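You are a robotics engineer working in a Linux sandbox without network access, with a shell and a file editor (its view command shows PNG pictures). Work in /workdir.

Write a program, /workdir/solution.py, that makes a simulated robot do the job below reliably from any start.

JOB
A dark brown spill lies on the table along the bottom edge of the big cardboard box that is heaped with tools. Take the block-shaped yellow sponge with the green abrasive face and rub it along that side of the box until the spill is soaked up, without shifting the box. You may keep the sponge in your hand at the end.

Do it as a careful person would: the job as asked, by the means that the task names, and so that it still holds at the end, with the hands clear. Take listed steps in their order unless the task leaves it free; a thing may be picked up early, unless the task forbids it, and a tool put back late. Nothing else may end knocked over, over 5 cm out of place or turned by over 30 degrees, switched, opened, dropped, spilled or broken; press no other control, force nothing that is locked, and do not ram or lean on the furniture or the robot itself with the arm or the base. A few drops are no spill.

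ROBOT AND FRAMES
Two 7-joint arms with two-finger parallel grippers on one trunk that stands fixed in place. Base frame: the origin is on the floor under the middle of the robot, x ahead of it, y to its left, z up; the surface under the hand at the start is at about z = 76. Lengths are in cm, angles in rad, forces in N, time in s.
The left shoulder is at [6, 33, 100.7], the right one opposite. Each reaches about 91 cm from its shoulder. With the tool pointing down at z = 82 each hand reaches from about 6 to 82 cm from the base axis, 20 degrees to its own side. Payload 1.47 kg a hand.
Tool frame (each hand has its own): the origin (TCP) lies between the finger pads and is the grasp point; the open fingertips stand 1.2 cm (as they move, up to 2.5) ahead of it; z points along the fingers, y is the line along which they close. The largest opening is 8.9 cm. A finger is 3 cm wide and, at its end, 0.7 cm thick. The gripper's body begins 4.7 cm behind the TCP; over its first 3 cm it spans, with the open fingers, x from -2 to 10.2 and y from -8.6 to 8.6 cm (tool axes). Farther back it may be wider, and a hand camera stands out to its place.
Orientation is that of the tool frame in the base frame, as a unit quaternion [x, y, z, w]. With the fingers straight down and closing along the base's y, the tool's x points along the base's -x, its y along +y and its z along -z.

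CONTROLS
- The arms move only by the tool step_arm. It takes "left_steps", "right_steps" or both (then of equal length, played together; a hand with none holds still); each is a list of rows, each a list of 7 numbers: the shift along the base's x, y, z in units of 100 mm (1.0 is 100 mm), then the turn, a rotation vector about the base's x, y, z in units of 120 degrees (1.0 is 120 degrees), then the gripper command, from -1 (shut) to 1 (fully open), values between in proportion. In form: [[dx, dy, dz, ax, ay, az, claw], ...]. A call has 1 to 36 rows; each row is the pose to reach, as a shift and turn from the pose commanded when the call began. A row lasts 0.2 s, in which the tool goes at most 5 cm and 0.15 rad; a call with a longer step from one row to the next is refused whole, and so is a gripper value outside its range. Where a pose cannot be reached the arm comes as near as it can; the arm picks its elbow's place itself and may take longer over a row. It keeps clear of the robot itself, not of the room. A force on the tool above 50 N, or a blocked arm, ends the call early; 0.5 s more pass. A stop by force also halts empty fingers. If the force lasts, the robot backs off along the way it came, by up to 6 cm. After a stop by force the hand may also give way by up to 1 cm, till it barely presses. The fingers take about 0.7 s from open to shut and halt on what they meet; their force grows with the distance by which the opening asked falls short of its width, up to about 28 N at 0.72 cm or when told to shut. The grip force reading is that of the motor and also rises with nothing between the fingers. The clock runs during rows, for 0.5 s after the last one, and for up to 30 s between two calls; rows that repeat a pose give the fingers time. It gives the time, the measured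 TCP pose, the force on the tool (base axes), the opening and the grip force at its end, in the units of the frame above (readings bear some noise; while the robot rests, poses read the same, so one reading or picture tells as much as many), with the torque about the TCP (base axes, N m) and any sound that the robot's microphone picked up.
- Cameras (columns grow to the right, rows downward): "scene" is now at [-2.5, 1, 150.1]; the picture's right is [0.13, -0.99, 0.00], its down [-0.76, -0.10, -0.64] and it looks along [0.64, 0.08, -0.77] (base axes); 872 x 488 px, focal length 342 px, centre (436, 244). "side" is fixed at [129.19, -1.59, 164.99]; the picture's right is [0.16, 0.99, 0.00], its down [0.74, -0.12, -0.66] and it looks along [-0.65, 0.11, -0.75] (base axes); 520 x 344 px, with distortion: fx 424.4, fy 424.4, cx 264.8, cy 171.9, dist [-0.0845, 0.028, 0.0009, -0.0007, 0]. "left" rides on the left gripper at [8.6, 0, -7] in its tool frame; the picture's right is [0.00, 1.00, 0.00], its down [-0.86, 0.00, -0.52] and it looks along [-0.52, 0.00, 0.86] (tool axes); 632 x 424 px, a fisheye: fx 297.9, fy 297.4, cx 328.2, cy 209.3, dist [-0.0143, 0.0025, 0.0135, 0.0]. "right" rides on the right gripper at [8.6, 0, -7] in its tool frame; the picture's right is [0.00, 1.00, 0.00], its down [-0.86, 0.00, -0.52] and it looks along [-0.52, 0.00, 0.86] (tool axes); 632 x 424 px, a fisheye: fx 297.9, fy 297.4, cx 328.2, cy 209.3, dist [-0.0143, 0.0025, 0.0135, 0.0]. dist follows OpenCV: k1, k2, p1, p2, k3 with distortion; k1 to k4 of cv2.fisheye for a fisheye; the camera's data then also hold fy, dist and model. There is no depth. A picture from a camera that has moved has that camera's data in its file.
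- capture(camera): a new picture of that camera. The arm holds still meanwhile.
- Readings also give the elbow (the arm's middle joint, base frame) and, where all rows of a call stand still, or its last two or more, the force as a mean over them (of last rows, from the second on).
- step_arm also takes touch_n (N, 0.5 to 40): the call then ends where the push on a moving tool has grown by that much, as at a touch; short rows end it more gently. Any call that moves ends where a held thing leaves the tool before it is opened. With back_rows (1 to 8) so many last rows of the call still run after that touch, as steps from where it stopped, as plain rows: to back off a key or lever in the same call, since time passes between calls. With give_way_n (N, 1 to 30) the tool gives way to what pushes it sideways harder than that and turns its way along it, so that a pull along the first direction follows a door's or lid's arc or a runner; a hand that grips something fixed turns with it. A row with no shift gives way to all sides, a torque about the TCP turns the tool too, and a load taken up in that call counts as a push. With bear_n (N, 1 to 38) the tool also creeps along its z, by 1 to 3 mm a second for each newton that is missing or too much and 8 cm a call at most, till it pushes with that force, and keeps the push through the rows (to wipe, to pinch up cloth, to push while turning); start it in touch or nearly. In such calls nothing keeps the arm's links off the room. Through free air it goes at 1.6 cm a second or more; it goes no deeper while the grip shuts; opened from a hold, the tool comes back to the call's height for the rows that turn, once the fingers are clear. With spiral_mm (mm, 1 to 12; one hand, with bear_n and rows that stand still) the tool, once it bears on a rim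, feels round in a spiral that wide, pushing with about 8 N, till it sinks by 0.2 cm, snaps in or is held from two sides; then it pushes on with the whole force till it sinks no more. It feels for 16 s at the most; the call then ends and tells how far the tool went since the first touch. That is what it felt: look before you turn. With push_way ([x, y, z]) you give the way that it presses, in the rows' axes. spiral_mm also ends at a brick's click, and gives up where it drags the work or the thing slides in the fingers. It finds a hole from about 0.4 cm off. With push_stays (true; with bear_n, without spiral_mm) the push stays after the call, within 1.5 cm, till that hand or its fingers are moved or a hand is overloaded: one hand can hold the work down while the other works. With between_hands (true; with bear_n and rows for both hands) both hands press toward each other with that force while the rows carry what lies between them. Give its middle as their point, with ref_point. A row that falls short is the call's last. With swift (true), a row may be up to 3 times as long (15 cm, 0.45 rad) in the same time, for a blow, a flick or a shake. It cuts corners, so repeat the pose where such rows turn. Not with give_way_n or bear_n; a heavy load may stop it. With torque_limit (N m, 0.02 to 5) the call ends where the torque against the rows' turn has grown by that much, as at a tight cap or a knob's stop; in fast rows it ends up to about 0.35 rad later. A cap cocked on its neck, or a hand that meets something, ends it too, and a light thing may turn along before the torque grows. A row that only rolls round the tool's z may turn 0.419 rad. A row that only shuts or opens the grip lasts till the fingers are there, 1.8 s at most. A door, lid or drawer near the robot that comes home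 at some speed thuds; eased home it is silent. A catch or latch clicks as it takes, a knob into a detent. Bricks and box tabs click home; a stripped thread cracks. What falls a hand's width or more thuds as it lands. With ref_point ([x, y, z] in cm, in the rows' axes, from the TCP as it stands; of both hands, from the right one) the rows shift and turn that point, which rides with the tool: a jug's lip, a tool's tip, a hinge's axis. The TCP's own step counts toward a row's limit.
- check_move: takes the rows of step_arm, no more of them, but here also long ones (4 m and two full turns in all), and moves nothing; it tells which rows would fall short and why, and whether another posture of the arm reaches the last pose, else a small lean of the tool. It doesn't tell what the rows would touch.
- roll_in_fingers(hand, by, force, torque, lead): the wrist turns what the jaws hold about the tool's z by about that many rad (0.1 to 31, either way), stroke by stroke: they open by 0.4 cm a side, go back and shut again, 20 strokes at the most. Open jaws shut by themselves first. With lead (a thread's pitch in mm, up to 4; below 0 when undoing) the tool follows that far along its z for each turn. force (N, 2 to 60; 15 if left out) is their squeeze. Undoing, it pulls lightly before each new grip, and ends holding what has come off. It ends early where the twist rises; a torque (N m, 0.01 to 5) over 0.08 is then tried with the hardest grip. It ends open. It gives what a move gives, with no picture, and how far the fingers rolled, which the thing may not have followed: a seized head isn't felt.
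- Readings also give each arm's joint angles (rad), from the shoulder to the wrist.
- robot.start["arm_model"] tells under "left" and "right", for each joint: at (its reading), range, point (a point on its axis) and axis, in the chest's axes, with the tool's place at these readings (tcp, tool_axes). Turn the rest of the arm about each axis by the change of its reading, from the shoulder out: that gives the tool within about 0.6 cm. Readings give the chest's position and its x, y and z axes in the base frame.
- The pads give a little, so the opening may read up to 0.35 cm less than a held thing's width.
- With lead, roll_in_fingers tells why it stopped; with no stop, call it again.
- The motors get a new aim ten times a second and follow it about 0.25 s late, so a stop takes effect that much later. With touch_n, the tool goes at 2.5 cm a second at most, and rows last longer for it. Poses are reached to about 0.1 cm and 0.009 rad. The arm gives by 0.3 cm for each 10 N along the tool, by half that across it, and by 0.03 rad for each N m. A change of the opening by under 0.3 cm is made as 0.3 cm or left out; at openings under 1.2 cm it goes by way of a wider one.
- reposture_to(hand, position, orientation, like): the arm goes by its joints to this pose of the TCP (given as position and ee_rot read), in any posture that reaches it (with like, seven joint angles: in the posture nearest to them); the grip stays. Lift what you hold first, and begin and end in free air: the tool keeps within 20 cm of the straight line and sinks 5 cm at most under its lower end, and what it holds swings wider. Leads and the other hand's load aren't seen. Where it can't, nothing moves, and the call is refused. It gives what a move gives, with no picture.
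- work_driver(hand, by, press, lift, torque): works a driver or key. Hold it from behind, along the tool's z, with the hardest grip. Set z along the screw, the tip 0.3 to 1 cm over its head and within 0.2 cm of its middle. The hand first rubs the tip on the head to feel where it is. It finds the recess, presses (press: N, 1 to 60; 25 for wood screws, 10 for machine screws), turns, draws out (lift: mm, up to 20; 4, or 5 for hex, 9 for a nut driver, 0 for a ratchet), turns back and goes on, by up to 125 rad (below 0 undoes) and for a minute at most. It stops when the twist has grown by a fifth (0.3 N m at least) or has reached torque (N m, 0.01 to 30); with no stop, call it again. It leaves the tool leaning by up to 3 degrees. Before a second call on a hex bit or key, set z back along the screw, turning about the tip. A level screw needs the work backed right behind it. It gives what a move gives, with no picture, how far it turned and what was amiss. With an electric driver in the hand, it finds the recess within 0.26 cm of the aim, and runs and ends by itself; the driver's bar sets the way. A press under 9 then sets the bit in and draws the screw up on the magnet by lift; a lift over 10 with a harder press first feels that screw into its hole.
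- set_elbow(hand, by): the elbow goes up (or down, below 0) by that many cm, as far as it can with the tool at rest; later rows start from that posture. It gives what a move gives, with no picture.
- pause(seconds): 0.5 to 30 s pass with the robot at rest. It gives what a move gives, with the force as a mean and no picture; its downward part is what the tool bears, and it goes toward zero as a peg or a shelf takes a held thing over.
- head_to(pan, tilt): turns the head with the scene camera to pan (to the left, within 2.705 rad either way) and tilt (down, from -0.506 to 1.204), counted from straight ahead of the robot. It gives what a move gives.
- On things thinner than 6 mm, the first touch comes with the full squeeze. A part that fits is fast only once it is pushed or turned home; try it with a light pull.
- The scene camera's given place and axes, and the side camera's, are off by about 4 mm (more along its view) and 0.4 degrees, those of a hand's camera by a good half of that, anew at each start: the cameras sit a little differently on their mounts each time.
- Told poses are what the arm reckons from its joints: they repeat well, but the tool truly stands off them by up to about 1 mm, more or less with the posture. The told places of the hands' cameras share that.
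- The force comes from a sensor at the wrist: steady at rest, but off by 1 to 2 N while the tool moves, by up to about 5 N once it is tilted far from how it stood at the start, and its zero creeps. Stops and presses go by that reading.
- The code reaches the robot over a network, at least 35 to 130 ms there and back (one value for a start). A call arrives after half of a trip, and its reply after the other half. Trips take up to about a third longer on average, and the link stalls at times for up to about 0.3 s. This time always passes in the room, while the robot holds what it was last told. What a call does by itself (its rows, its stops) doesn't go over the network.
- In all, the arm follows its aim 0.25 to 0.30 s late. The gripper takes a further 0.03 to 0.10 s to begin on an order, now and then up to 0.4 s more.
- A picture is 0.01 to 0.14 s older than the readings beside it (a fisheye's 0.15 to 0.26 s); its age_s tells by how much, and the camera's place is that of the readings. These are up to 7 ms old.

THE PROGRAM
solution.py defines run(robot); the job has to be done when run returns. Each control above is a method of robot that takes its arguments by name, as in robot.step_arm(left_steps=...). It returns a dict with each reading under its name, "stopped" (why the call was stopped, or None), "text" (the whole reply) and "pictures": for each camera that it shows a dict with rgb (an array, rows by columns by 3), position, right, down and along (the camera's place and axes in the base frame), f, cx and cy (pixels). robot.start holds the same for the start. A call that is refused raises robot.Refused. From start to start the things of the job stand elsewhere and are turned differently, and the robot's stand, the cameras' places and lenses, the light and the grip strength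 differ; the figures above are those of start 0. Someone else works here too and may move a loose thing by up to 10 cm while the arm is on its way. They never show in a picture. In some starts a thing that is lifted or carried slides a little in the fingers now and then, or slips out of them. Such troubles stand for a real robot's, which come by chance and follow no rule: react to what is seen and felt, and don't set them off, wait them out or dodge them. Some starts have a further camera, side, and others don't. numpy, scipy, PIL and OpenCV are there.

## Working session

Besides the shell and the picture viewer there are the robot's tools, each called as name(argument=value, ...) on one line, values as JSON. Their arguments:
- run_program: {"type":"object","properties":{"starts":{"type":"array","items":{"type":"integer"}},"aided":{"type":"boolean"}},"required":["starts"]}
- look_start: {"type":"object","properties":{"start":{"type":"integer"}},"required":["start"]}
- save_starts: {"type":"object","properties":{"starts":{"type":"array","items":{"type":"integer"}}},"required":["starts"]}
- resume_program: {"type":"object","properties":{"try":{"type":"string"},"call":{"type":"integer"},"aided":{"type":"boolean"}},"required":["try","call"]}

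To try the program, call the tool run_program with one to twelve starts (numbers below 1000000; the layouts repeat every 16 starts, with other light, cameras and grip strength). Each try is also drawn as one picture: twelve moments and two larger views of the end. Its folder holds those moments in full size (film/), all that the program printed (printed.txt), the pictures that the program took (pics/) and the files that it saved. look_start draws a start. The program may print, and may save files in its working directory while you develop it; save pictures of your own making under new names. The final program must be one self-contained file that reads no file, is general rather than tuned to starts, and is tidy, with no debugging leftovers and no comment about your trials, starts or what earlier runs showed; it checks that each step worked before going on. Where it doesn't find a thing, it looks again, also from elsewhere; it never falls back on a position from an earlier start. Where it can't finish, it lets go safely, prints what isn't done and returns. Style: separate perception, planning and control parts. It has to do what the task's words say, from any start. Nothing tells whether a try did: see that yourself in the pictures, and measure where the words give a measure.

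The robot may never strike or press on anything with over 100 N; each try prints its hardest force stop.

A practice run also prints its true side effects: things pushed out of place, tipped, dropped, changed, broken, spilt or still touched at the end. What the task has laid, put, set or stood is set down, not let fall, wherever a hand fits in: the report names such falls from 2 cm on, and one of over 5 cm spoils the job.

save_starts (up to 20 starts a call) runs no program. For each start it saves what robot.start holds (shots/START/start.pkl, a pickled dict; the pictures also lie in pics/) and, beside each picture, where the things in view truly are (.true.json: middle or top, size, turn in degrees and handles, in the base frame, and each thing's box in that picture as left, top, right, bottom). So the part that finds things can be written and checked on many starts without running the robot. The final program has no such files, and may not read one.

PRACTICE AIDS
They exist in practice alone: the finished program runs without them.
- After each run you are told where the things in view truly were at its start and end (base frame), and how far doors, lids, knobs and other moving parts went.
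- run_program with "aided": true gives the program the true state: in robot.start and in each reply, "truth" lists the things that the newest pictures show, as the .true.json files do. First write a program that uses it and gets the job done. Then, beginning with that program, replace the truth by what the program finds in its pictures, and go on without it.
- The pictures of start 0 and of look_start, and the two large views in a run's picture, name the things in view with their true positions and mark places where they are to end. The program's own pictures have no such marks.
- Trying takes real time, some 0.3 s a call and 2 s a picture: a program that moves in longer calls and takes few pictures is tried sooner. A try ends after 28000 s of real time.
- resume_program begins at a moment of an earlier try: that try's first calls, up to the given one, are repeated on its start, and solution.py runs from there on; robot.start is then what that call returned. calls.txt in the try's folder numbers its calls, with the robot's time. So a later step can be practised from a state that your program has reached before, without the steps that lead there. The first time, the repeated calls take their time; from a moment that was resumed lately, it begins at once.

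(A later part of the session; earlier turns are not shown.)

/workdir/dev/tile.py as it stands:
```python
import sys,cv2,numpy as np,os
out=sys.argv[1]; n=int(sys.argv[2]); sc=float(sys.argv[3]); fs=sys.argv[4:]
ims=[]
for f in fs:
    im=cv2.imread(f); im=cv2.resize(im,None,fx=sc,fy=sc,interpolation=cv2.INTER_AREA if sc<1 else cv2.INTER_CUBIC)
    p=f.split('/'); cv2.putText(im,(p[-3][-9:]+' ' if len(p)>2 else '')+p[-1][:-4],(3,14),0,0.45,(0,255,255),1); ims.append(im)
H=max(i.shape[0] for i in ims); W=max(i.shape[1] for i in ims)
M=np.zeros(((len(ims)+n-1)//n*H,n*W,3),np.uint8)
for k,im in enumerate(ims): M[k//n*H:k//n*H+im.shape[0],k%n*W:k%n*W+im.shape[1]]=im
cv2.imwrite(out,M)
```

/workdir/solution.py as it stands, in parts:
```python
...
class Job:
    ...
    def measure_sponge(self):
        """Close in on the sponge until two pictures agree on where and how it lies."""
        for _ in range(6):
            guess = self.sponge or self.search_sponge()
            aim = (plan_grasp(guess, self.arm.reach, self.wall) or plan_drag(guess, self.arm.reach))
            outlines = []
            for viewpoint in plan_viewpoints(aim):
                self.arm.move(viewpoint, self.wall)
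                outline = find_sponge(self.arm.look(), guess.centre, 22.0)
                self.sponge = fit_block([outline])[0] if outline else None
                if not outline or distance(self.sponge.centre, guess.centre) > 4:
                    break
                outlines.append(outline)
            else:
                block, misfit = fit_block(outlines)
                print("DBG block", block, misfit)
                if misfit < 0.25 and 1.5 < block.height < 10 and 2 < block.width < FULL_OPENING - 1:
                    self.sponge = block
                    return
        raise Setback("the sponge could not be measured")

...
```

run_program(starts=[0,6,36])

```text
start 0: the program ran to its end; ended at 87 s after 40 calls; force stops 0; side effects: none; picture: runs/006_start0/film.png
truly, at the start (base frame, cm): sponge middle [69.6, -25.0, 77.6]; banana box middle [75.1, 39.9, 88.0], turned -90.0 degrees; rack strap pack middle [57.6, 26.7, 95.4], turned -90.0 degrees; wall plug box middle [58.8, 29.0, 90.1], turned -89.0 degrees; curtain ring bag middle [55.3, 35.9, 96.6], turned -91.0 degrees; tube spanner middle [64.3, 30.9, 95.9], turned -88.0 degrees; tube patch box middle [61.5, 34.4, 94.9], turned -92.0 degrees; nail box middle [58.8, 29.4, 81.3], turned -89.0 degrees; eye bolt middle [61.0, 40.1, 96.4], turned -82.0 degrees; pulley block middle [56.7, 43.8, 92.7], turned -90.0 degrees; drill plug middle [68.6, 34.8, 91.4], turned -100.0 degrees; rubber sheet roll middle [72.1, 27.2, 86.1], turned -86.0 degrees; torn carton middle [65.2, 39.8, 94.3], turned -87.0 degrees; tack box middle [69.8, 34.5, 83.1], turned -89.0 degrees; hex key wallet middle [68.6, 43.6, 95.5], turned -98.0 degrees; drill chuck middle [75.2, 34.1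, 89.5], turned to 0.0 degrees (shut 0.0, open 360.0)
truly, at the end (base frame, cm): sponge middle [62.3, -0.7, 81.8]; banana box middle [75.1, 39.9, 88.0], turned -90.0 degrees; curtain ring bag middle [55.3, 35.9, 96.6], turned -91.0 degrees; rack strap pack middle [57.6, 26.7, 95.4], turned -90.0 degrees; rubber sheet roll middle [72.1, 27.2, 86.1], turned -86.0 degrees; nail box middle [58.8, 29.4, 81.3], turned -89.0 degrees; wall plug box middle [58.8, 29.0, 90.1], turned -89.0 degrees; pulley block middle [56.7, 43.8, 92.7], turned -90.0 degrees; tube patch box middle [61.5, 34.4, 94.9], turned -92.0 degrees; eye bolt middle [61.0, 40.1, 96.4], turned -82.0 degrees; tube spanner middle [64.3, 30.9, 95.9], turned -88.0 degrees; sander start button middle [60.0, 50.0, 100.5], slid to -0.0 (shut 0.0, open 0.3); tack box middle [69.8, 34.5, 83.1], turned -89.0 degrees; drill plug middle [68.6, 34.8, 91.4], turned -100.0 degrees; drill chuck middle [75.2, 34.1, 89.5], turned to 0.0 degrees (shut 0.0, open 360.0); torn carton middle [65.2, 39.8, 94.3], turned -87.0 degrees
truly, parts that move: drill chuck turns from 0 (shut) to 360 (open) degrees: 0 at the start, 0 to 0 on the way, 0 at the end; sander start button slides from 0 (shut) to 3 (open) mm: -0 at the start, -0 to -0 on the way, -0 at the end
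DBG site [62.35000229 12.375     ] Wall(point=array([64.33973483, 20.52024356]), normal=array([-0.00329111, -0.99999458])) 4.891398486194702 11.404856847282353
DBG block Block(centre=array([ 69.8257655 , -24.98803402]), heading=np.float64(0.3259803955193419), length=np.float64(9.203746677553607), width=np.float64(6.251858521564049), height=np.float64(3.0139279820255287)) 0.05313269367087524
DBG seat [-0.   -0.14] -0.004 9.39 6.45
DBG grasp [ 69.35209689 -25.14815287  79.64441436] 0.3259803955193418 0.6108652381980153 [0.237, 0.538, -0.042, 1.957, 1.093, 0.096, -1.175]
DBG seat [0.17 0.04] 0.012 9.12 5.87
DBG wall Wall(point=array([60.07491083, 20.18951364]), normal=array([-0.01263977, -0.99992011])) 1
DBG rub [56.51, 11.73, 79.38] [3.0, -0.9, 5.9] 5.8 [0.572, 0.686, 0.197, 1.796, 0.852, 0.159, -1.253]
DBG rub [56.17, 12.9, 79.35] [3.1, -1.0, 5.9] 6.8 [0.576, 0.702, 0.213, 1.784, 0.791, 0.141, -1.182]
DBG rub [56.2, 11.8, 79.34] [3.4, -0.9, 6.3] 6.3 [0.524, 0.688, 0.251, 1.813, 0.747, 0.14, -1.171]
DBG rub [56.18, 10.75, 79.32] [3.2, -0.3, 6.2] 6.3 [0.454, 0.679, 0.312, 1.848, 0.717, 0.117, -1.176]
DBG seat [0.09 0.14] 0.009 9.11 5.86
DBG wall Wall(point=array([60.06259896, 20.22596676]), normal=array([-0.00813975, -0.99996687])) 0
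DBG tint 0.784447193145752
DBG rub [56.43, 11.8, 79.35] [3.1, -0.5, 5.7] 6.2 [0.461, 0.7, 0.319, 1.827, 0.656, 0.099, -1.115]
DBG rub [56.17, 12.87, 79.33] [3.3, -0.7, 5.8] 6.6 [0.482, 0.714, 0.307, 1.805, 0.597, 0.113, -1.045]
DBG rub [56.21, 11.84, 79.31] [3.0, -0.4, 5.9] 6.2 [0.428, 0.703, 0.349, 1.836, 0.562, 0.098, -1.04]
DBG rub [56.14, 10.74, 79.29] [3.2, -0.5, 6.0] 6.0 [0.365, 0.696, 0.401, 1.876, 0.532, 0.075, -1.044]
DBG seat [0.19 0.05] 0.002 9.13 5.85
DBG wall Wall(point=array([59.97670525, 20.04925123]), normal=array([ 7.21027334e-04, -9.99999740e-01])) 0
DBG tint 0.025602832436561584
Done: the spill is soaked up; the sponge stays in the hand, clear of the box.

start 6: the program ran to its end; ended at 89 s after 40 calls; force stops 0; side effects: none; picture: runs/006_start6/film.png
truly, at the start (base frame, cm): sponge middle [81.5, -1.7, 77.6]; banana box middle [75.1, 39.9, 88.0], turned -90.0 degrees; rack strap pack middle [57.6, 26.7, 95.4], turned -89.0 degrees; curtain ring bag middle [55.3, 35.9, 96.6], turned -91.0 degrees; wall plug box middle [58.8, 29.0, 90.1], turned -89.0 degrees; tube patch box middle [61.4, 34.5, 94.9], turned -92.0 degrees; tube spanner middle [64.2, 30.9, 95.9], turned -88.0 degrees; eye bolt middle [61.0, 40.2, 96.4], turned -82.0 degrees; pulley block middle [56.7, 43.8, 92.7], turned -90.0 degrees; nail box middle [58.8, 29.4, 81.3], turned -89.0 degrees; torn carton middle [65.1, 39.8, 94.3], turned -87.0 degrees; drill plug middle [68.6, 34.8, 91.4], turned -100.0 degrees; sander start button middle [59.9, 50.0, 100.5], slid to -0.0 (shut 0.0, open 0.3); hex key wallet middle [68.6, 43.6, 95.5], turned -98.0 degrees; rubber sheet roll middle [72.1, 27.2, 86.1], turned -86.0 degrees; staple box middle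 [62.1, 41.6, 83.0], turned -90.0 degrees
truly, at the end (base frame, cm): sponge middle [62.4, -0.4, 81.7]; banana box middle [75.1, 39.9, 88.0], turned -90.0 degrees; curtain ring bag middle [55.3, 35.9, 96.6], turned -91.0 degrees; rack strap pack middle [57.6, 26.7, 95.4], turned -89.0 degrees; rubber sheet roll middle [72.1, 27.2, 86.1], turned -86.0 degrees; nail box middle [58.8, 29.4, 81.3], turned -89.0 degrees; wall plug box middle [58.8, 29.0, 90.1], turned -89.0 degrees; pulley block middle [56.7, 43.8, 92.7], turned -90.0 degrees; tube patch box middle [61.4, 34.5, 94.9], turned -92.0 degrees; eye bolt middle [61.0, 40.2, 96.4], turned -82.0 degrees; tube spanner middle [64.2, 30.9, 95.9], turned -88.0 degrees; sander start button middle [59.9, 50.0, 100.5], slid to -0.0 (shut 0.0, open 0.3); tack box middle [69.8, 34.5, 83.1], turned -89.0 degrees; drill plug middle [68.6, 34.8, 91.4], turned -100.0 degrees; drill chuck middle [75.2, 34.1, 89.5], turned to 0.0 degrees (shut 0.0, open 360.0); torn carton middle [65.1, 39.8, 94.3], turned -87.0 degrees
truly, parts that move: sander start button slides from 0 (shut) to 3 (open) mm: -0 at the start, -0 to -0 on the way, -0 at the end; drill chuck turns from 0 (shut) to 360 (open) degrees: 0 at the start, 0 to 0 on the way, 0 at the end; drill trigger slides from 0 (shut) to 7 (open) mm: -0 at the start, -0 to -0 on the way, -0 at the end
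DBG site [62.125      12.20000029] Wall(point=array([64.10287348, 20.33536091]), normal=array([-0.00193857, -0.99999812])) 5.032691300344966 11.241403018670132
DBG block Block(centre=array([81.28332139, -1.76152276]), heading=np.float64(0.03595509992340018), length=np.float64(9.019658035429114), width=np.float64(6.199137722966464), height=np.float64(3.538271891980839)) 0.04528950283686016
DBG seat [0.05 0.07] -0.006 8.99 6.16
DBG grasp [80.78364455 -1.77949643 79.64441436] 0.0359550999234003 0.6108652381980154 [0.738, 1.161, -0.557, 1.03, 0.37, 0.501, 0.314]
DBG seat [0.13 0.52] 0.004 8.66 5.59
DBG wall Wall(point=array([59.47474614, 20.29189357]), normal=array([ 1.90117066e-04, -9.99999982e-01])) 1
DBG rub [56.36, 11.69, 79.52] [3.6, 0.0, 5.6] 6.6 [0.351, 0.714, 0.417, 1.859, 0.401, 0.072, -0.927]
DBG rub [56.04, 12.66, 79.5] [3.9, 0.1, 5.9] 6.1 [0.382, 0.721, 0.398, 1.838, 0.363, 0.084, -0.871]
DBG rub [56.11, 11.78, 79.49] [3.7, 0.0, 5.8] 6.2 [0.34, 0.716, 0.426, 1.864, 0.333, 0.075, -0.864]
DBG rub [56.11, 10.8, 79.5] [3.6, -0.1, 6.0] 6.1 [0.295, 0.707, 0.456, 1.895, 0.304, 0.056, -0.862]
DBG seat [0.07 0.54] -0.007 8.64 5.55
DBG wall Wall(point=array([59.57258965, 20.23988414]), normal=array([ 0.00307658, -0.99999527])) 0
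DBG tint 0.6245363354682922
DBG rub [56.35, 11.68, 79.52] [3.3, -0.1, 5.8] 6.0 [0.3, 0.728, 0.456, 1.871, 0.23, 0.054, -0.789]
DBG rub [56.05, 12.69, 79.52] [3.6, 0.0, 5.8] 5.8 [0.33, 0.737, 0.438, 1.847, 0.202, 0.072, -0.747]
DBG rub [56.13, 11.82, 79.5] [3.5, -0.2, 6.0] 5.8 [0.291, 0.73, 0.463, 1.871, 0.178, 0.065, -0.745]
DBG rub [55.99, 10.82, 79.49] [3.7, -0.2, 5.9] 5.9 [0.25, 0.719, 0.489, 1.904, 0.157, 0.054, -0.744]
DBG seat [0.19 0.39] -0.012 8.68 5.55
DBG wall Wall(point=array([59.73679964, 20.17842869]), normal=array([-0.00404963, -0.9999918 ])) 0
DBG tint 0.022850926965475082
Done: the spill is soaked up; the sponge stays in the hand, clear of the box.

start 36: the program ran to its end; ended at 96 s after 40 calls; force stops 0; side effects: none; picture: runs/006_start36/film.png
truly, at the start (base frame, cm): sponge middle [80.9, -18.1, 77.6]; banana box middle [70.1, 39.9, 88.0], turned -90.0 degrees; rack strap pack middle [52.6, 26.7, 95.4], turned -90.0 degrees; curtain ring bag middle [50.3, 35.9, 96.6], turned -91.0 degrees; wall plug box middle [53.8, 29.0, 90.1], turned -89.0 degrees; tube patch box middle [56.5, 34.4, 94.9], turned -92.0 degrees; tube spanner middle [59.3, 30.9, 95.9], turned -88.0 degrees; nail box middle [53.8, 29.4, 81.3], turned -89.0 degrees; eye bolt middle [56.0, 40.1, 96.4], turned -82.0 degrees; pulley block middle [51.7, 43.8, 92.7], turned -90.0 degrees; torn carton middle [60.2, 39.8, 94.3], turned -87.0 degrees; rubber sheet roll middle [67.1, 27.2, 86.1], turned -86.0 degrees; sander start button middle [55.0, 50.0, 100.5], slid to -0.0 (shut 0.0, open 0.3); hex key wallet middle [63.6, 43.6, 95.5], turned -98.0 degrees; staple box middle [57.1, 41.6, 83.0], turned -90.0 degrees; tack box middle [64.8,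 34.5, 83.1], turned -89.0 degrees
truly, at the end (base frame, cm): sponge middle [57.5, -0.6, 81.4]; banana box middle [70.1, 39.9, 88.0], turned -90.0 degrees; curtain ring bag middle [50.3, 35.9, 96.6], turned -91.0 degrees; rack strap pack middle [52.6, 26.7, 95.4], turned -90.0 degrees; tube patch box middle [56.5, 34.4, 94.9], turned -92.0 degrees; wall plug box middle [53.8, 29.0, 90.1], turned -89.0 degrees; pulley block middle [51.7, 43.8, 92.7], turned -90.0 degrees; eye bolt middle [56.0, 40.1, 96.4], turned -82.0 degrees; rubber sheet roll middle [67.1, 27.2, 86.1], turned -86.0 degrees; nail box middle [53.8, 29.4, 81.3], turned -89.0 degrees; tube spanner middle [59.3, 30.9, 95.9], turned -88.0 degrees; sander start button middle [55.0, 50.0, 100.5], slid to -0.0 (shut 0.0, open 0.3); torn carton middle [60.2, 39.8, 94.3], turned -87.0 degrees; tack box middle [64.8, 34.5, 83.1], turned -89.0 degrees; hex key wallet middle [63.6, 43.6, 95.5], turned -98.0 degrees; orbital sander middle [58.1, 52.8, 95.4], turned -90.0 degrees
truly, parts that move: sander start button slides from 0 (shut) to 3 (open) mm: -0 at the start, -0 to -0 on the way, -0 at the end; drill chuck turns from 0 (shut) to 360 (open) degrees: 0 at the start, 0 to 0 on the way, 0 at the end
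DBG site [57.42499924 12.14999962] Wall(point=array([59.06196319, 20.23493181]), normal=array([-0.00571905, -0.99998365])) 4.825914044140141 11.352115343286645
DBG block Block(centre=array([ 80.67528783, -18.4682953 ]), heading=np.float64(2.766397187157698), length=np.float64(9.09170089443151), width=np.float64(6.203857622255221), height=np.float64(3.544282944239435)) 0.03657281782692926
DBG seat [ 0.05 -0.03] 0.007 9.15 6.26
DBG grasp [ 80.21006983 -18.2850681   79.64441436] -0.37519546643209545 0.6108652381980154 [0.867, 1.157, -0.913, 1.33, 0.702, 0.515, 0.382]
DBG seat [0.27 0.21] 0.0 8.8 5.67
DBG wall Wall(point=array([54.56154928, 20.36822863]), normal=array([-0.00424906, -0.99999097])) 1
DBG rub [51.39, 11.68, 79.72] [4.1, 1.3, 6.2] 5.2 [0.503, 0.606, 0.354, 1.972, 0.866, 0.017, -1.246]
DBG rub [51.19, 12.78, 79.74] [4.1, 0.8, 5.9] 5.6 [0.532, 0.616, 0.33, 1.953, 0.785, 0.038, -1.157]
DBG rub [51.15, 11.7, 79.73] [3.9, 1.0, 6.0] 5.8 [0.463, 0.606, 0.387, 1.99, 0.747, 0.017, -1.152]
DBG rub [50.98, 10.68, 79.77] [3.9, 1.1, 5.9] 6.1 [0.386, 0.599, 0.456, 2.032, 0.714, -0.012, -1.147]
DBG seat [0.24 0.29] 0.001 8.75 5.64
DBG wall Wall(point=array([54.52820398, 20.30859883]), normal=array([-0.00194562, -0.99999811])) 0
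DBG tint 1.0143883228302002
DBG rub [51.44, 11.65, 79.76] [4.0, 1.0, 6.2] 5.3 [0.389, 0.623, 0.452, 2.012, 0.586, -0.028, -1.023]
DBG rub [51.16, 12.73, 79.74] [4.1, 1.2, 6.1] 5.3 [0.422, 0.632, 0.426, 1.99, 0.532, -0.003, -0.963]
DBG rub [51.11, 11.72, 79.76] [4.0, 1.0, 6.0] 5.2 [0.367, 0.623, 0.464, 2.023, 0.494, -0.016, -0.949]
DBG rub [51.03, 10.71, 79.82] [3.4, 1.0, 5.6] 5.8 [0.326, 0.609, 0.49, 2.058, 0.457, -0.033, -0.927]
DBG seat [0.29 0.28] -0.006 8.74 5.6
DBG wall Wall(point=array([54.69213438, 20.26369731]), normal=array([-0.00820863, -0.99996631])) 0
DBG tint 0.019452059641480446
Done: the spill is soaked up; the sponge stays in the hand, clear of the box.
```

```bash
cd /workdir; ls runs/006_start36/pics/*.png runs/006_start36/film | xargs -n1 basename | tr '\n' ' '; python3 dev/tile.py dev/t.png 4 0.6 $(ls runs/006_start36/pics/*_right.png)
```

```text
000_left.png 000_right.png 000_scene.png 000_side.png 007_scene.png 012_right.png 015_right.png 017_right.png 022_right.png 027_right.png 040_right.png 054_right.png film: 00_0s.png 01_7s.png 02_15s.png 03_23s.png 04_36s.png 05_46s.png 06_56s.png 07_62s.png 08_76s.png 09_81s.png 10_92s.png 11_96s.png 
```

View /workdir/runs/006_start36/film.png

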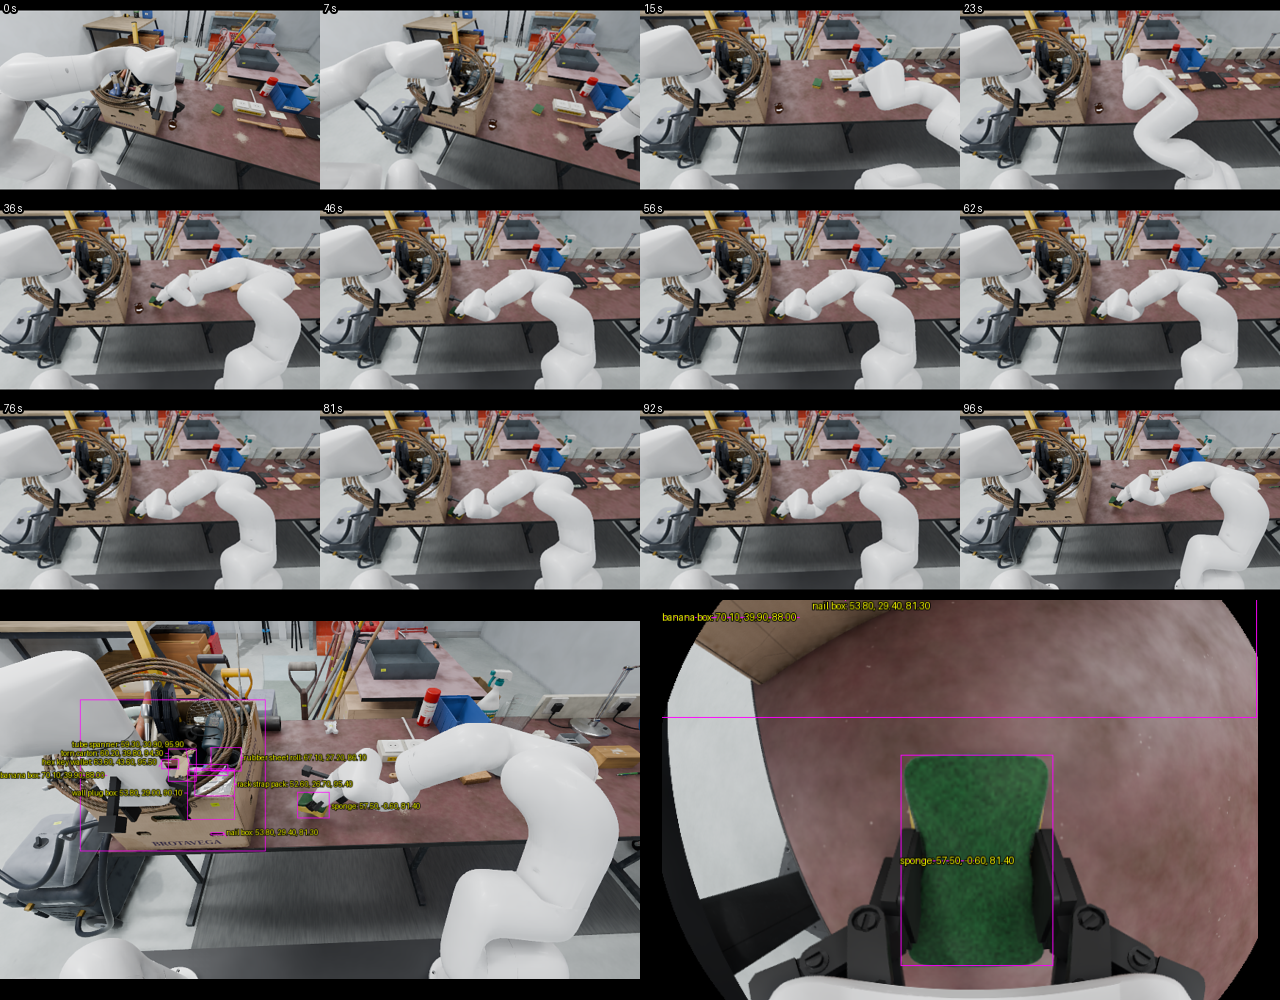

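View /workdir/dev/t.png

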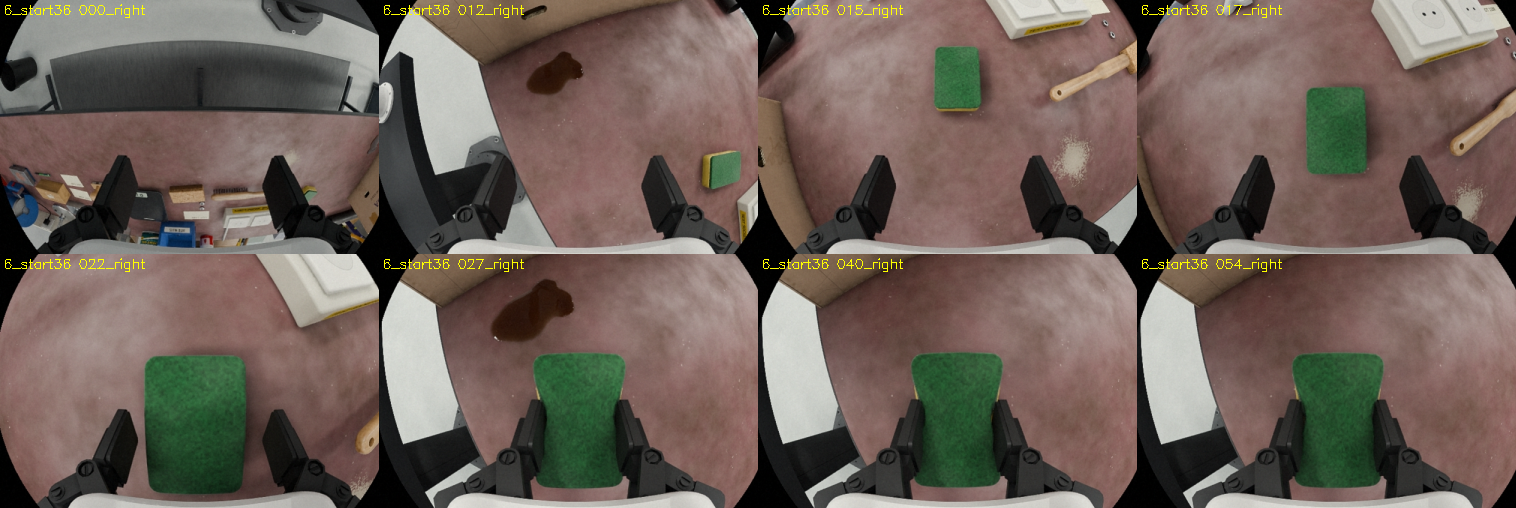

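```bash
cd /workdir; sed -i 's/print("DBG /DBG("/' solution.py; cat >> solution.py <<'E'


def DBG(*a):
    np.set_printoptions(precision=2, suppress=True, legacy="1.25")
    with open("dbg.txt", "a") as f:
        print(*a, file=f)
E
grep -c DBG solution.py
```

```text
8
```

run_program(starts=[1,2,3,5,7,9,12,37])

```text
start 1: the program ran to its end; ended at 87 s after 40 calls; force stops 0; side effects: none; picture: runs/007_start1/film.png
truly, at the start (base frame, cm): sponge middle [83.0, -23.2, 77.6]; banana box middle [75.1, 34.9, 88.0], turned -90.0 degrees; rack strap pack middle [57.6, 21.7, 95.4], turned -90.0 degrees; curtain ring bag middle [55.3, 30.9, 96.6], turned -91.0 degrees; wall plug box middle [58.8, 24.0, 90.1], turned -89.0 degrees; tube patch box middle [61.5, 29.4, 94.9], turned -92.0 degrees; tube spanner middle [64.3, 25.9, 95.9], turned -88.0 degrees; eye bolt middle [61.0, 35.1, 96.4], turned -82.0 degrees; pulley block middle [56.7, 38.8, 92.7], turned -90.0 degrees; nail box middle [58.8, 24.4, 81.3], turned -89.0 degrees; torn carton middle [65.2, 34.8, 94.3], turned -87.0 degrees; drill plug middle [68.6, 29.8, 91.4], turned -100.0 degrees; sander start button middle [60.0, 45.0, 100.5], slid to -0.0 (shut 0.0, open 0.3); rubber sheet roll middle [72.1, 22.2, 86.1], turned -86.0 degrees; staple box middle [62.1, 36.6, 83.0], turned -90.0 degrees; hex key wallet middle [68.6, 38.6, 95.5], turned -98.0 degrees
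truly, at the end (base frame, cm): sponge middle [62.6, -6.0, 81.7]; banana box middle [75.1, 34.9, 88.0], turned -90.0 degrees; curtain ring bag middle [55.3, 30.9, 96.6], turned -91.0 degrees; rubber sheet roll middle [72.1, 22.2, 86.1], turned -86.0 degrees; rack strap pack middle [57.6, 21.7, 95.4], turned -90.0 degrees; pulley block middle [56.7, 38.8, 92.7], turned -90.0 degrees; nail box middle [58.8, 24.4, 81.3], turned -89.0 degrees; wall plug box middle [58.8, 24.0, 90.1], turned -89.0 degrees; eye bolt middle [61.0, 35.1, 96.4], turned -82.0 degrees; tube patch box middle [61.5, 29.4, 94.9], turned -92.0 degrees; sander start button middle [60.0, 45.0, 100.5], slid to -0.0 (shut 0.0, open 0.3); tube spanner middle [64.3, 25.9, 95.9], turned -88.0 degrees; tack box middle [69.8, 29.5, 83.1], turned -89.0 degrees; drill plug middle [68.6, 29.8, 91.4], turned -100.0 degrees; drill chuck middle [75.2, 29.1, 89.5], turned to 0.0 degrees (shut 0.0, open 360.0); torn carton middle [65.2, 34.8, 94.3], turned -87.0 degrees
truly, parts that move: sander start button slides from 0 (shut) to 3 (open) mm: -0 at the start, -0 to -0 on the way, -0 at the end; drill chuck turns from 0 (shut) to 360 (open) degrees: 0 at the start, 0 to 0 on the way, 0 at the end
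Done: the spill is soaked up; the sponge stays in the hand, clear of the box.

start 2: the program ran to its end; ended at 89 s after 40 calls; force stops 0; side effects: none; picture: runs/007_start2/film.png
truly, at the start (base frame, cm): sponge middle [58.7, -32.0, 77.6]; banana box middle [70.1, 39.9, 88.0], turned -90.0 degrees; rack strap pack middle [52.6, 26.7, 95.4], turned -90.0 degrees; wall plug box middle [53.8, 29.0, 90.1], turned -89.0 degrees; curtain ring bag middle [50.3, 35.9, 96.6], turned -91.0 degrees; tube spanner middle [59.3, 30.9, 95.9], turned -88.0 degrees; tube patch box middle [56.5, 34.4, 94.9], turned -92.0 degrees; nail box middle [53.8, 29.4, 81.3], turned -89.0 degrees; eye bolt middle [56.0, 40.1, 96.4], turned -82.0 degrees; rubber sheet roll middle [67.1, 27.2, 86.1], turned -86.0 degrees; drill plug middle [63.6, 34.8, 91.4], turned -100.0 degrees; pulley block middle [51.7, 43.8, 92.7], turned -90.0 degrees; torn carton middle [60.2, 39.8, 94.3], turned -87.0 degrees; tack box middle [64.8, 34.5, 83.1], turned -89.0 degrees; drill chuck middle [70.2, 34.1, 89.5], turned to 0.0 degrees (shut 0.0, open 360.0); hex key wallet middle [63.6, 43.6, 95.5], turned -98.0 degrees
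truly, at the end (base frame, cm): sponge middle [57.5, -0.8, 81.6]; banana box middle [70.1, 39.9, 88.0], turned -90.0 degrees; curtain ring bag middle [50.3, 35.9, 96.6], turned -91.0 degrees; rack strap pack middle [52.6, 26.7, 95.4], turned -90.0 degrees; tube patch box middle [56.5, 34.4, 94.9], turned -92.0 degrees; wall plug box middle [53.8, 29.0, 90.1], turned -89.0 degrees; pulley block middle [51.7, 43.8, 92.7], turned -90.0 degrees; eye bolt middle [56.0, 40.1, 96.4], turned -82.0 degrees; rubber sheet roll middle [67.1, 27.2, 86.1], turned -86.0 degrees; nail box middle [53.8, 29.4, 81.3], turned -89.0 degrees; tube spanner middle [59.3, 30.9, 95.9], turned -88.0 degrees; sander start button middle [55.0, 50.0, 100.5], slid to -0.0 (shut 0.0, open 0.3); torn carton middle [60.2, 39.8, 94.3], turned -87.0 degrees; tack box middle [64.8, 34.5, 83.1], turned -89.0 degrees; drill plug middle [63.6, 34.8, 91.4], turned -100.0 degrees; hex key wallet middle [63.6, 43.6, 95.5], turned -98.0 degrees
truly, parts that move: drill chuck turns from 0 (shut) to 360 (open) degrees: 0 at the start, 0 to 0 on the way, 0 at the end; sander start button slides from 0 (shut) to 3 (open) mm: -0 at the start, -0 to -0 on the way, -0 at the end
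Done: the spill is soaked up; the sponge stays in the hand, clear of the box.

start 3: the program ran to its end; ended at 93 s after 40 calls; force stops 0; side effects: none; picture: runs/007_start3/film.png
truly, at the start (base frame, cm): sponge middle [59.8, -15.1, 77.6]; banana box middle [70.1, 44.9, 88.0], turned -90.0 degrees; rack strap pack middle [52.6, 31.7, 95.4], turned -90.0 degrees; wall plug box middle [53.8, 34.0, 90.1], turned -89.0 degrees; curtain ring bag middle [50.3, 40.9, 96.6], turned -91.0 degrees; tube spanner middle [59.3, 35.9, 95.9], turned -88.0 degrees; tube patch box middle [56.5, 39.4, 94.9], turned -92.0 degrees; wire brush middle [73.5, -39.0, 78.0], turned -88.0 degrees; nail box middle [53.8, 34.4, 81.3], turned -89.0 degrees; eye bolt middle [56.0, 45.1, 96.4], turned -82.0 degrees; rubber sheet roll middle [67.1, 32.2, 86.1], turned -86.0 degrees; drill plug middle [63.6, 39.8, 91.4], turned -100.0 degrees; pulley block middle [51.7, 48.8, 92.7], turned -90.0 degrees; torn carton middle [60.2, 44.8, 94.3], turned -87.0 degrees; tack box middle [64.8, 39.5, 83.1], turned -89.0 degrees; hex key wallet middle [63.6, 48.6, 95.5], turned -98.0 degrees
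truly, at the end (base frame, cm): sponge middle [57.4, 4.8, 81.7]; banana box middle [70.1, 44.9, 88.0], turned -90.0 degrees; rack strap pack middle [52.6, 31.7, 95.4], turned -90.0 degrees; curtain ring bag middle [50.3, 40.9, 96.6], turned -91.0 degrees; wall plug box middle [53.8, 34.0, 90.1], turned -89.0 degrees; rubber sheet roll middle [67.1, 32.2, 86.1], turned -86.0 degrees; tube patch box middle [56.5, 39.4, 94.9], turned -92.0 degrees; nail box middle [53.8, 34.4, 81.3], turned -89.0 degrees; eye bolt middle [56.0, 45.1, 96.4], turned -82.0 degrees; pulley block middle [51.7, 48.8, 92.7], turned -90.0 degrees; tube spanner middle [59.3, 35.9, 95.9], turned -88.0 degrees; sander start button middle [55.0, 55.0, 100.5], slid to -0.0 (shut 0.0, open 0.3); tack box middle [64.8, 39.5, 83.1], turned -89.0 degrees; torn carton middle [60.2, 44.8, 94.3], turned -87.0 degrees; drill plug middle [63.6, 39.8, 91.4], turned -100.0 degrees; steel rod middle [86.6, 29.5, 99.1], turned -6.0 degrees
truly, parts that move: sander start button slides from 0 (shut) to 3 (open) mm: -0 at the start, -0 to -0 on the way, -0 at the end
Done: the spill is soaked up; the sponge stays in the hand, clear of the box.

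start 5: the program ran to its end; ended at 187 s after 130 calls; force stops 0; side effects: none; picture: runs/007_start5/film.png
truly, at the start (base frame, cm): sponge middle [53.5, -26.2, 77.6]; banana box middle [75.1, 44.9, 88.0], turned -90.0 degrees; rack strap pack middle [57.6, 31.7, 95.4], turned -90.0 degrees; wall plug box middle [58.8, 34.0, 90.1], turned -89.0 degrees; curtain ring bag middle [55.3, 40.9, 96.6], turned -91.0 degrees; tube spanner middle [64.3, 35.9, 95.9], turned -88.0 degrees; tube patch box middle [61.5, 39.4, 94.9], turned -92.0 degrees; nail box middle [58.8, 34.4, 81.3], turned -89.0 degrees; eye bolt middle [61.0, 45.1, 96.4], turned -82.0 degrees; rubber sheet roll middle [72.1, 32.2, 86.1], turned -86.0 degrees; pulley block middle [56.7, 48.8, 92.7], turned -90.0 degrees; torn carton middle [65.2, 44.8, 94.3], turned -87.0 degrees; tack box middle [69.8, 39.5, 83.1], turned -89.0 degrees; drill chuck middle [75.2, 39.1, 89.5], turned to 0.0 degrees (shut 0.0, open 360.0); staple box middle [62.1, 46.6, 83.0], turned -90.0 degrees; hex key wallet middle [68.6, 48.6, 95.5], turned -98.0 degrees
truly, at the end (base frame, cm): sponge middle [64.2, 17.8, 77.6]; banana box middle [75.1, 44.9, 88.0], turned -90.0 degrees; rubber sheet roll middle [72.1, 32.2, 86.1], turned -86.0 degrees; rack strap pack middle [57.6, 31.7, 95.4], turned -90.0 degrees; wall plug box middle [58.8, 34.0, 90.1], turned -89.0 degrees; nail box middle [58.8, 34.4, 81.3], turned -89.0 degrees; tube spanner middle [64.3, 35.9, 95.9], turned -88.0 degrees; tube patch box middle [61.5, 39.4, 94.9], turned -92.0 degrees; tack box middle [69.8, 39.5, 83.1], turned -89.0 degrees; drill chuck middle [75.2, 39.1, 89.5], turned to 0.0 degrees (shut 0.0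, open 360.0); curtain ring bag middle [55.3, 40.9, 96.6], turned -91.0 degrees; drill cord middle [82.4, 36.6, 96.1]; steel rod middle [91.6, 29.5, 99.1], turned -6.0 degrees; torn carton middle [65.2, 44.8, 94.3], turned -87.0 degrees; washer box middle [80.2, 40.8, 80.9], turned -94.0 degrees; eye bolt middle [61.0, 45.1, 96.4], turned -82.0 degrees
truly, parts that move: drill chuck turns from 0 (shut) to 360 (open) degrees: 0 at the start, 0 to 0 on the way, 0 at the end; sander start button slides from 0 (shut) to 3 (open) mm: -0 at the start, -0 to -0 on the way, -0 at the end
Setback: the hand did not get to its pose.
Setback: the hand did not get to its pose.
Setback: the sponge is not in the fingers.
Setback: the hand did not get to its pose.
Setback: the hand did not get to its pose.
Setback: the hand did not get to its pose.
Setback: the hand did not get to its pose.
Setback: the hand did not get to its pose.
Not done: the spill is not known to be soaked up (too many setbacks).

start 7: the program ran to its end; ended at 87 s after 40 calls; force stops 0; side effects: none; picture: runs/007_start7/film.png
truly, at the start (base frame, cm): sponge middle [76.1, -3.8, 77.6]; banana box middle [75.1, 39.9, 88.0], turned -90.0 degrees; rack strap pack middle [57.6, 26.7, 95.4], turned -90.0 degrees; curtain ring bag middle [55.3, 35.9, 96.6], turned -91.0 degrees; wall plug box middle [58.8, 29.0, 90.1], turned -89.0 degrees; tube patch box middle [61.5, 34.4, 94.9], turned -92.0 degrees; tube spanner middle [64.3, 30.9, 95.9], turned -88.0 degrees; eye bolt middle [61.0, 40.1, 96.4], turned -82.0 degrees; pulley block middle [56.7, 43.8, 92.7], turned -90.0 degrees; nail box middle [58.8, 29.4, 81.3], turned -89.0 degrees; torn carton middle [65.2, 39.8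, 94.3], turned -87.0 degrees; sander start button middle [60.0, 50.0, 100.5], slid to -0.0 (shut 0.0, open 0.3); drill plug middle [68.6, 34.8, 91.4], turned -100.0 degrees; staple box middle [62.1, 41.6, 83.0], turned -90.0 degrees; hex key wallet middle [68.6, 43.6, 95.5], turned -98.0 degrees; rubber sheet roll middle [72.1, 27.2, 86.1], turned -86.0 degrees
truly, at the end (base frame, cm): sponge middle [62.4, -0.7, 81.6]; banana box middle [75.1, 39.9, 88.0], turned -90.0 degrees; curtain ring bag middle [55.3, 35.9, 96.6], turned -91.0 degrees; rack strap pack middle [57.6, 26.7, 95.4], turned -90.0 degrees; rubber sheet roll middle [72.1, 27.2, 86.1], turned -86.0 degrees; nail box middle [58.8, 29.4, 81.3], turned -89.0 degrees; wall plug box middle [58.8, 29.0, 90.1], turned -89.0 degrees; pulley block middle [56.7, 43.8, 92.7], turned -90.0 degrees; tube patch box middle [61.5, 34.4, 94.9], turned -92.0 degrees; eye bolt middle [61.0, 40.1, 96.4], turned -82.0 degrees; tube spanner middle [64.3, 30.9, 95.9], turned -88.0 degrees; sander start button middle [60.0, 50.0, 100.5], slid to -0.0 (shut 0.0, open 0.3); drill plug middle [68.6, 34.8, 91.4], turned -100.0 degrees; drill chuck middle [75.2, 34.1, 89.5], turned to 0.0 degrees (shut 0.0, open 360.0); torn carton middle [65.2, 39.8, 94.3], turned -87.0 degrees; steel rod middle [91.6, 24.5, 99.1], turned -6.0 degrees
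truly, parts that move: sander start button slides from 0 (shut) to 3 (open) mm: -0 at the start, -0 to -0 on the way, -0 at the end; drill chuck turns from 0 (shut) to 360 (open) degrees: 0 at the start, 0 to 0 on the way, 0 at the end; drill trigger slides from 0 (shut) to 7 (open) mm: -0 at the start, -0 to -0 on the way, -0 at the end
Done: the spill is soaked up; the sponge stays in the hand, clear of the box.

start 9: the program ran to its end; ended at 85 s after 40 calls; force stops 0; side effects: none; picture: runs/007_start9/film.png
truly, at the start (base frame, cm): sponge middle [78.8, -13.1, 77.6]; banana box middle [80.1, 34.9, 88.0], turned -90.0 degrees; rack strap pack middle [62.6, 21.7, 95.4], turned -90.0 degrees; curtain ring bag middle [60.3, 30.9, 96.6], turned -91.0 degrees; wall plug box middle [63.8, 24.0, 90.1], turned -89.0 degrees; tube patch box middle [66.5, 29.4, 94.9], turned -92.0 degrees; nail box middle [63.8, 24.4, 81.3], turned -89.0 degrees; tube spanner middle [69.3, 25.9, 95.9], turned -88.0 degrees; eye bolt middle [66.0, 35.1, 96.4], turned -82.0 degrees; pulley block middle [61.7, 38.8, 92.7], turned -90.0 degrees; drill plug middle [73.6, 29.8, 91.4], turned -100.0 degrees; torn carton middle [70.2, 34.8, 94.3], turned -87.0 degrees; rubber sheet roll middle [77.1, 22.2, 86.1], turned -86.0 degrees; staple box middle [67.1, 36.6, 83.0], turned -90.0 degrees; tack box middle [74.8, 29.5, 83.1], turned -89.0 degrees; hex key wallet middle [73.6, 38.6, 95.5], turned -98.0 degrees
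truly, at the end (base frame, cm): sponge middle [67.3, -5.7, 81.6]; banana box middle [80.1, 34.9, 88.0], turned -90.0 degrees; rubber sheet roll middle [77.1, 22.2, 86.1], turned -86.0 degrees; rack strap pack middle [62.6, 21.7, 95.4], turned -90.0 degrees; nail box middle [63.8, 24.4, 81.3], turned -89.0 degrees; wall plug box middle [63.8, 24.0, 90.1], turned -89.0 degrees; curtain ring bag middle [60.3, 30.9, 96.6], turned -91.0 degrees; tube spanner middle [69.3, 25.9, 95.9], turned -88.0 degrees; pulley block middle [61.7, 38.8, 92.7], turned -90.0 degrees; tack box middle [74.8, 29.5, 83.1], turned -89.0 degrees; eye bolt middle [66.0, 35.1, 96.4], turned -82.0 degrees; drill plug middle [73.6, 29.8, 91.4], turned -100.0 degrees; tube patch box middle [66.5, 29.4, 94.9], turned -92.0 degrees; sander start button middle [65.0, 45.0, 100.5], slid to -0.0 (shut 0.0, open 0.3); drill chuck middle [80.2, 29.0, 89.5], turned to 0.0 degrees (shut 0.0, open 360.0); steel rod middle [96.6, 19.5, 99.1], turned -6.0 degrees
truly, parts that move: sander start button slides from 0 (shut) to 3 (open) mm: -0 at the start, -0 to -0 on the way, -0 at the end; drill chuck turns from 0 (shut) to 360 (open) degrees: 0 at the start, 0 to 0 on the way, 0 at the end
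Done: the spill is soaked up; the sponge stays in the hand, clear of the box.

start 12: the program ran to its end; ended at 87 s after 40 calls; force stops 0; side effects: none; picture: runs/007_start12/film.png
truly, at the start (base frame, cm): sponge middle [54.7, -2.7, 77.6]; banana box middle [70.1, 39.9, 88.0], turned -90.0 degrees; rack strap pack middle [52.6, 26.7, 95.4], turned -90.0 degrees; curtain ring bag middle [50.3, 35.9, 96.6], turned -91.0 degrees; wall plug box middle [53.8, 29.0, 90.1], turned -89.0 degrees; tube patch box middle [56.5, 34.4, 94.9], turned -92.0 degrees; tube spanner middle [59.3, 30.9, 95.9], turned -88.0 degrees; eye bolt middle [56.0, 40.1, 96.4], turned -82.0 degrees; pulley block middle [51.7, 43.8, 92.7], turned -90.0 degrees; nail box middle [53.8, 29.4, 81.3], turned -89.0 degrees; drill plug middle [63.6, 34.8, 91.4], turned -100.0 degrees; torn carton middle [60.2, 39.8, 94.3], turned -87.0 degrees; sander start button middle [55.0, 50.0, 100.5], slid to -0.0 (shut 0.0, open 0.3); rubber sheet roll middle [67.1, 27.2, 86.1], turned -86.0 degrees; hex key wallet middle [63.6, 43.6, 95.5], turned -98.0 degrees; staple box middle [57.1, 41.6, 83.0], turned -90.0 degrees
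truly, at the end (base frame, cm): sponge middle [58.1, -0.7, 81.6]; banana box middle [70.1, 39.9, 88.0], turned -90.0 degrees; curtain ring bag middle [50.3, 35.9, 96.6], turned -91.0 degrees; rack strap pack middle [52.6, 26.7, 95.4], turned -90.0 degrees; tube patch box middle [56.5, 34.4, 94.9], turned -92.0 degrees; wall plug box middle [53.8, 29.0, 90.1], turned -89.0 degrees; pulley block middle [51.7, 43.8, 92.7], turned -90.0 degrees; eye bolt middle [56.0, 40.1, 96.4], turned -82.0 degrees; rubber sheet roll middle [67.1, 27.2, 86.1], turned -86.0 degrees; nail box middle [53.8, 29.4, 81.3], turned -89.0 degrees; tube spanner middle [59.3, 30.9, 95.9], turned -88.0 degrees; sander start button middle [55.0, 50.0, 100.5], slid to -0.0 (shut 0.0, open 0.3); torn carton middle [60.2, 39.8, 94.3], turned -87.0 degrees; tack box middle [64.8, 34.5, 83.1], turned -89.0 degrees; drill plug middle [63.6, 34.8, 91.4], turned -100.0 degrees; hex key wallet middle [63.6, 43.6, 95.5], turned -98.0 degrees
truly, parts that move: sander start button slides from 0 (shut) to 3 (open) mm: -0 at the start, -0 to -0 on the way, -0 at the end; drill chuck turns from 0 (shut) to 360 (open) degrees: 0 at the start, 0 to 0 on the way, 0 at the end
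Done: the spill is soaked up; the sponge stays in the hand, clear of the box.

start 37: the program ran to its end; ended at 196 s after 135 calls; force stops 0; side effects: none; picture: runs/007_start37/film.png
truly, at the start (base frame, cm): sponge middle [53.5, -26.2, 77.6]; banana box middle [75.1, 44.9, 88.0], turned -90.0 degrees; rack strap pack middle [57.6, 31.7, 95.4], turned -90.0 degrees; wall plug box middle [58.8, 34.0, 90.1], turned -89.0 degrees; tube spanner middle [64.3, 35.9, 95.9], turned -88.0 degrees; curtain ring bag middle [55.3, 40.9, 96.6], turned -91.0 degrees; tube patch box middle [61.5, 39.4, 94.9], turned -92.0 degrees; nail box middle [58.8, 34.4, 81.3], turned -89.0 degrees; rubber sheet roll middle [72.1, 32.2, 86.1], turned -86.0 degrees; eye bolt middle [61.0, 45.1, 96.4], turned -82.0 degrees; torn carton middle [65.2, 44.8, 94.3], turned -87.0 degrees; pulley block middle [56.7, 48.8, 92.7], turned -90.0 degrees; drill chuck middle [75.2, 39.1, 89.5], turned to 0.0 degrees (shut 0.0, open 360.0); staple box middle [62.1, 46.6, 83.0], turned -90.0 degrees; hex key wallet middle [68.6, 48.6, 95.5], turned -98.0 degrees; drill cord middle [82.4, 36.6, 96.1]
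truly, at the end (base frame, cm): sponge middle [62.4, 5.0, 77.6]; banana box middle [75.1, 44.9, 88.0], turned -90.0 degrees; rack strap pack middle [57.6, 31.7, 95.4], turned -90.0 degrees; curtain ring bag middle [55.3, 40.9, 96.6], turned -91.0 degrees; rubber sheet roll middle [72.1, 32.2, 86.1], turned -86.0 degrees; wall plug box middle [58.8, 34.0, 90.1], turned -89.0 degrees; nail box middle [58.8, 34.4, 81.3], turned -89.0 degrees; tube spanner middle [64.3, 35.9, 95.9], turned -88.0 degrees; tube patch box middle [61.5, 39.4, 94.9], turned -92.0 degrees; pulley block middle [56.7, 48.8, 92.7], turned -90.0 degrees; eye bolt middle [61.0, 45.1, 96.4], turned -82.0 degrees; drill chuck middle [75.2, 39.1, 89.5], turned to 0.0 degrees (shut 0.0, open 360.0); steel rod middle [91.6, 29.5, 99.1], turned -6.0 degrees; sander start button middle [60.0, 55.0, 100.5], slid to -0.0 (shut 0.0, open 0.3); drill cord middle [82.4, 36.6, 96.1]; torn carton middle [65.2, 44.8, 94.3], turned -87.0 degrees
truly, parts that move: drill chuck turns from 0 (shut) to 360 (open) degrees: 0 at the start, 0 to 0 on the way, 0 at the end; sander start button slides from 0 (shut) to 3 (open) mm: -0 at the start, -0 to -0 on the way, -0 at the end; drill trigger slides from 0 (shut) to 7 (open) mm: -0 at the start, -0 to -0 on the way, -0 at the end
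Setback: the hand did not get to its pose.
Setback: the hand did not get to its pose.
Setback: the hand did not get to its pose.
Setback: the hand did not get to its pose.
Setback: the hand did not get to its pose.
Setback: the hand did not get to its pose.
Setback: the hand did not get to its pose.
Setback: the sponge sits askew in the fingers.
Not done: the spill is not known to be soaked up (too many setbacks).
```

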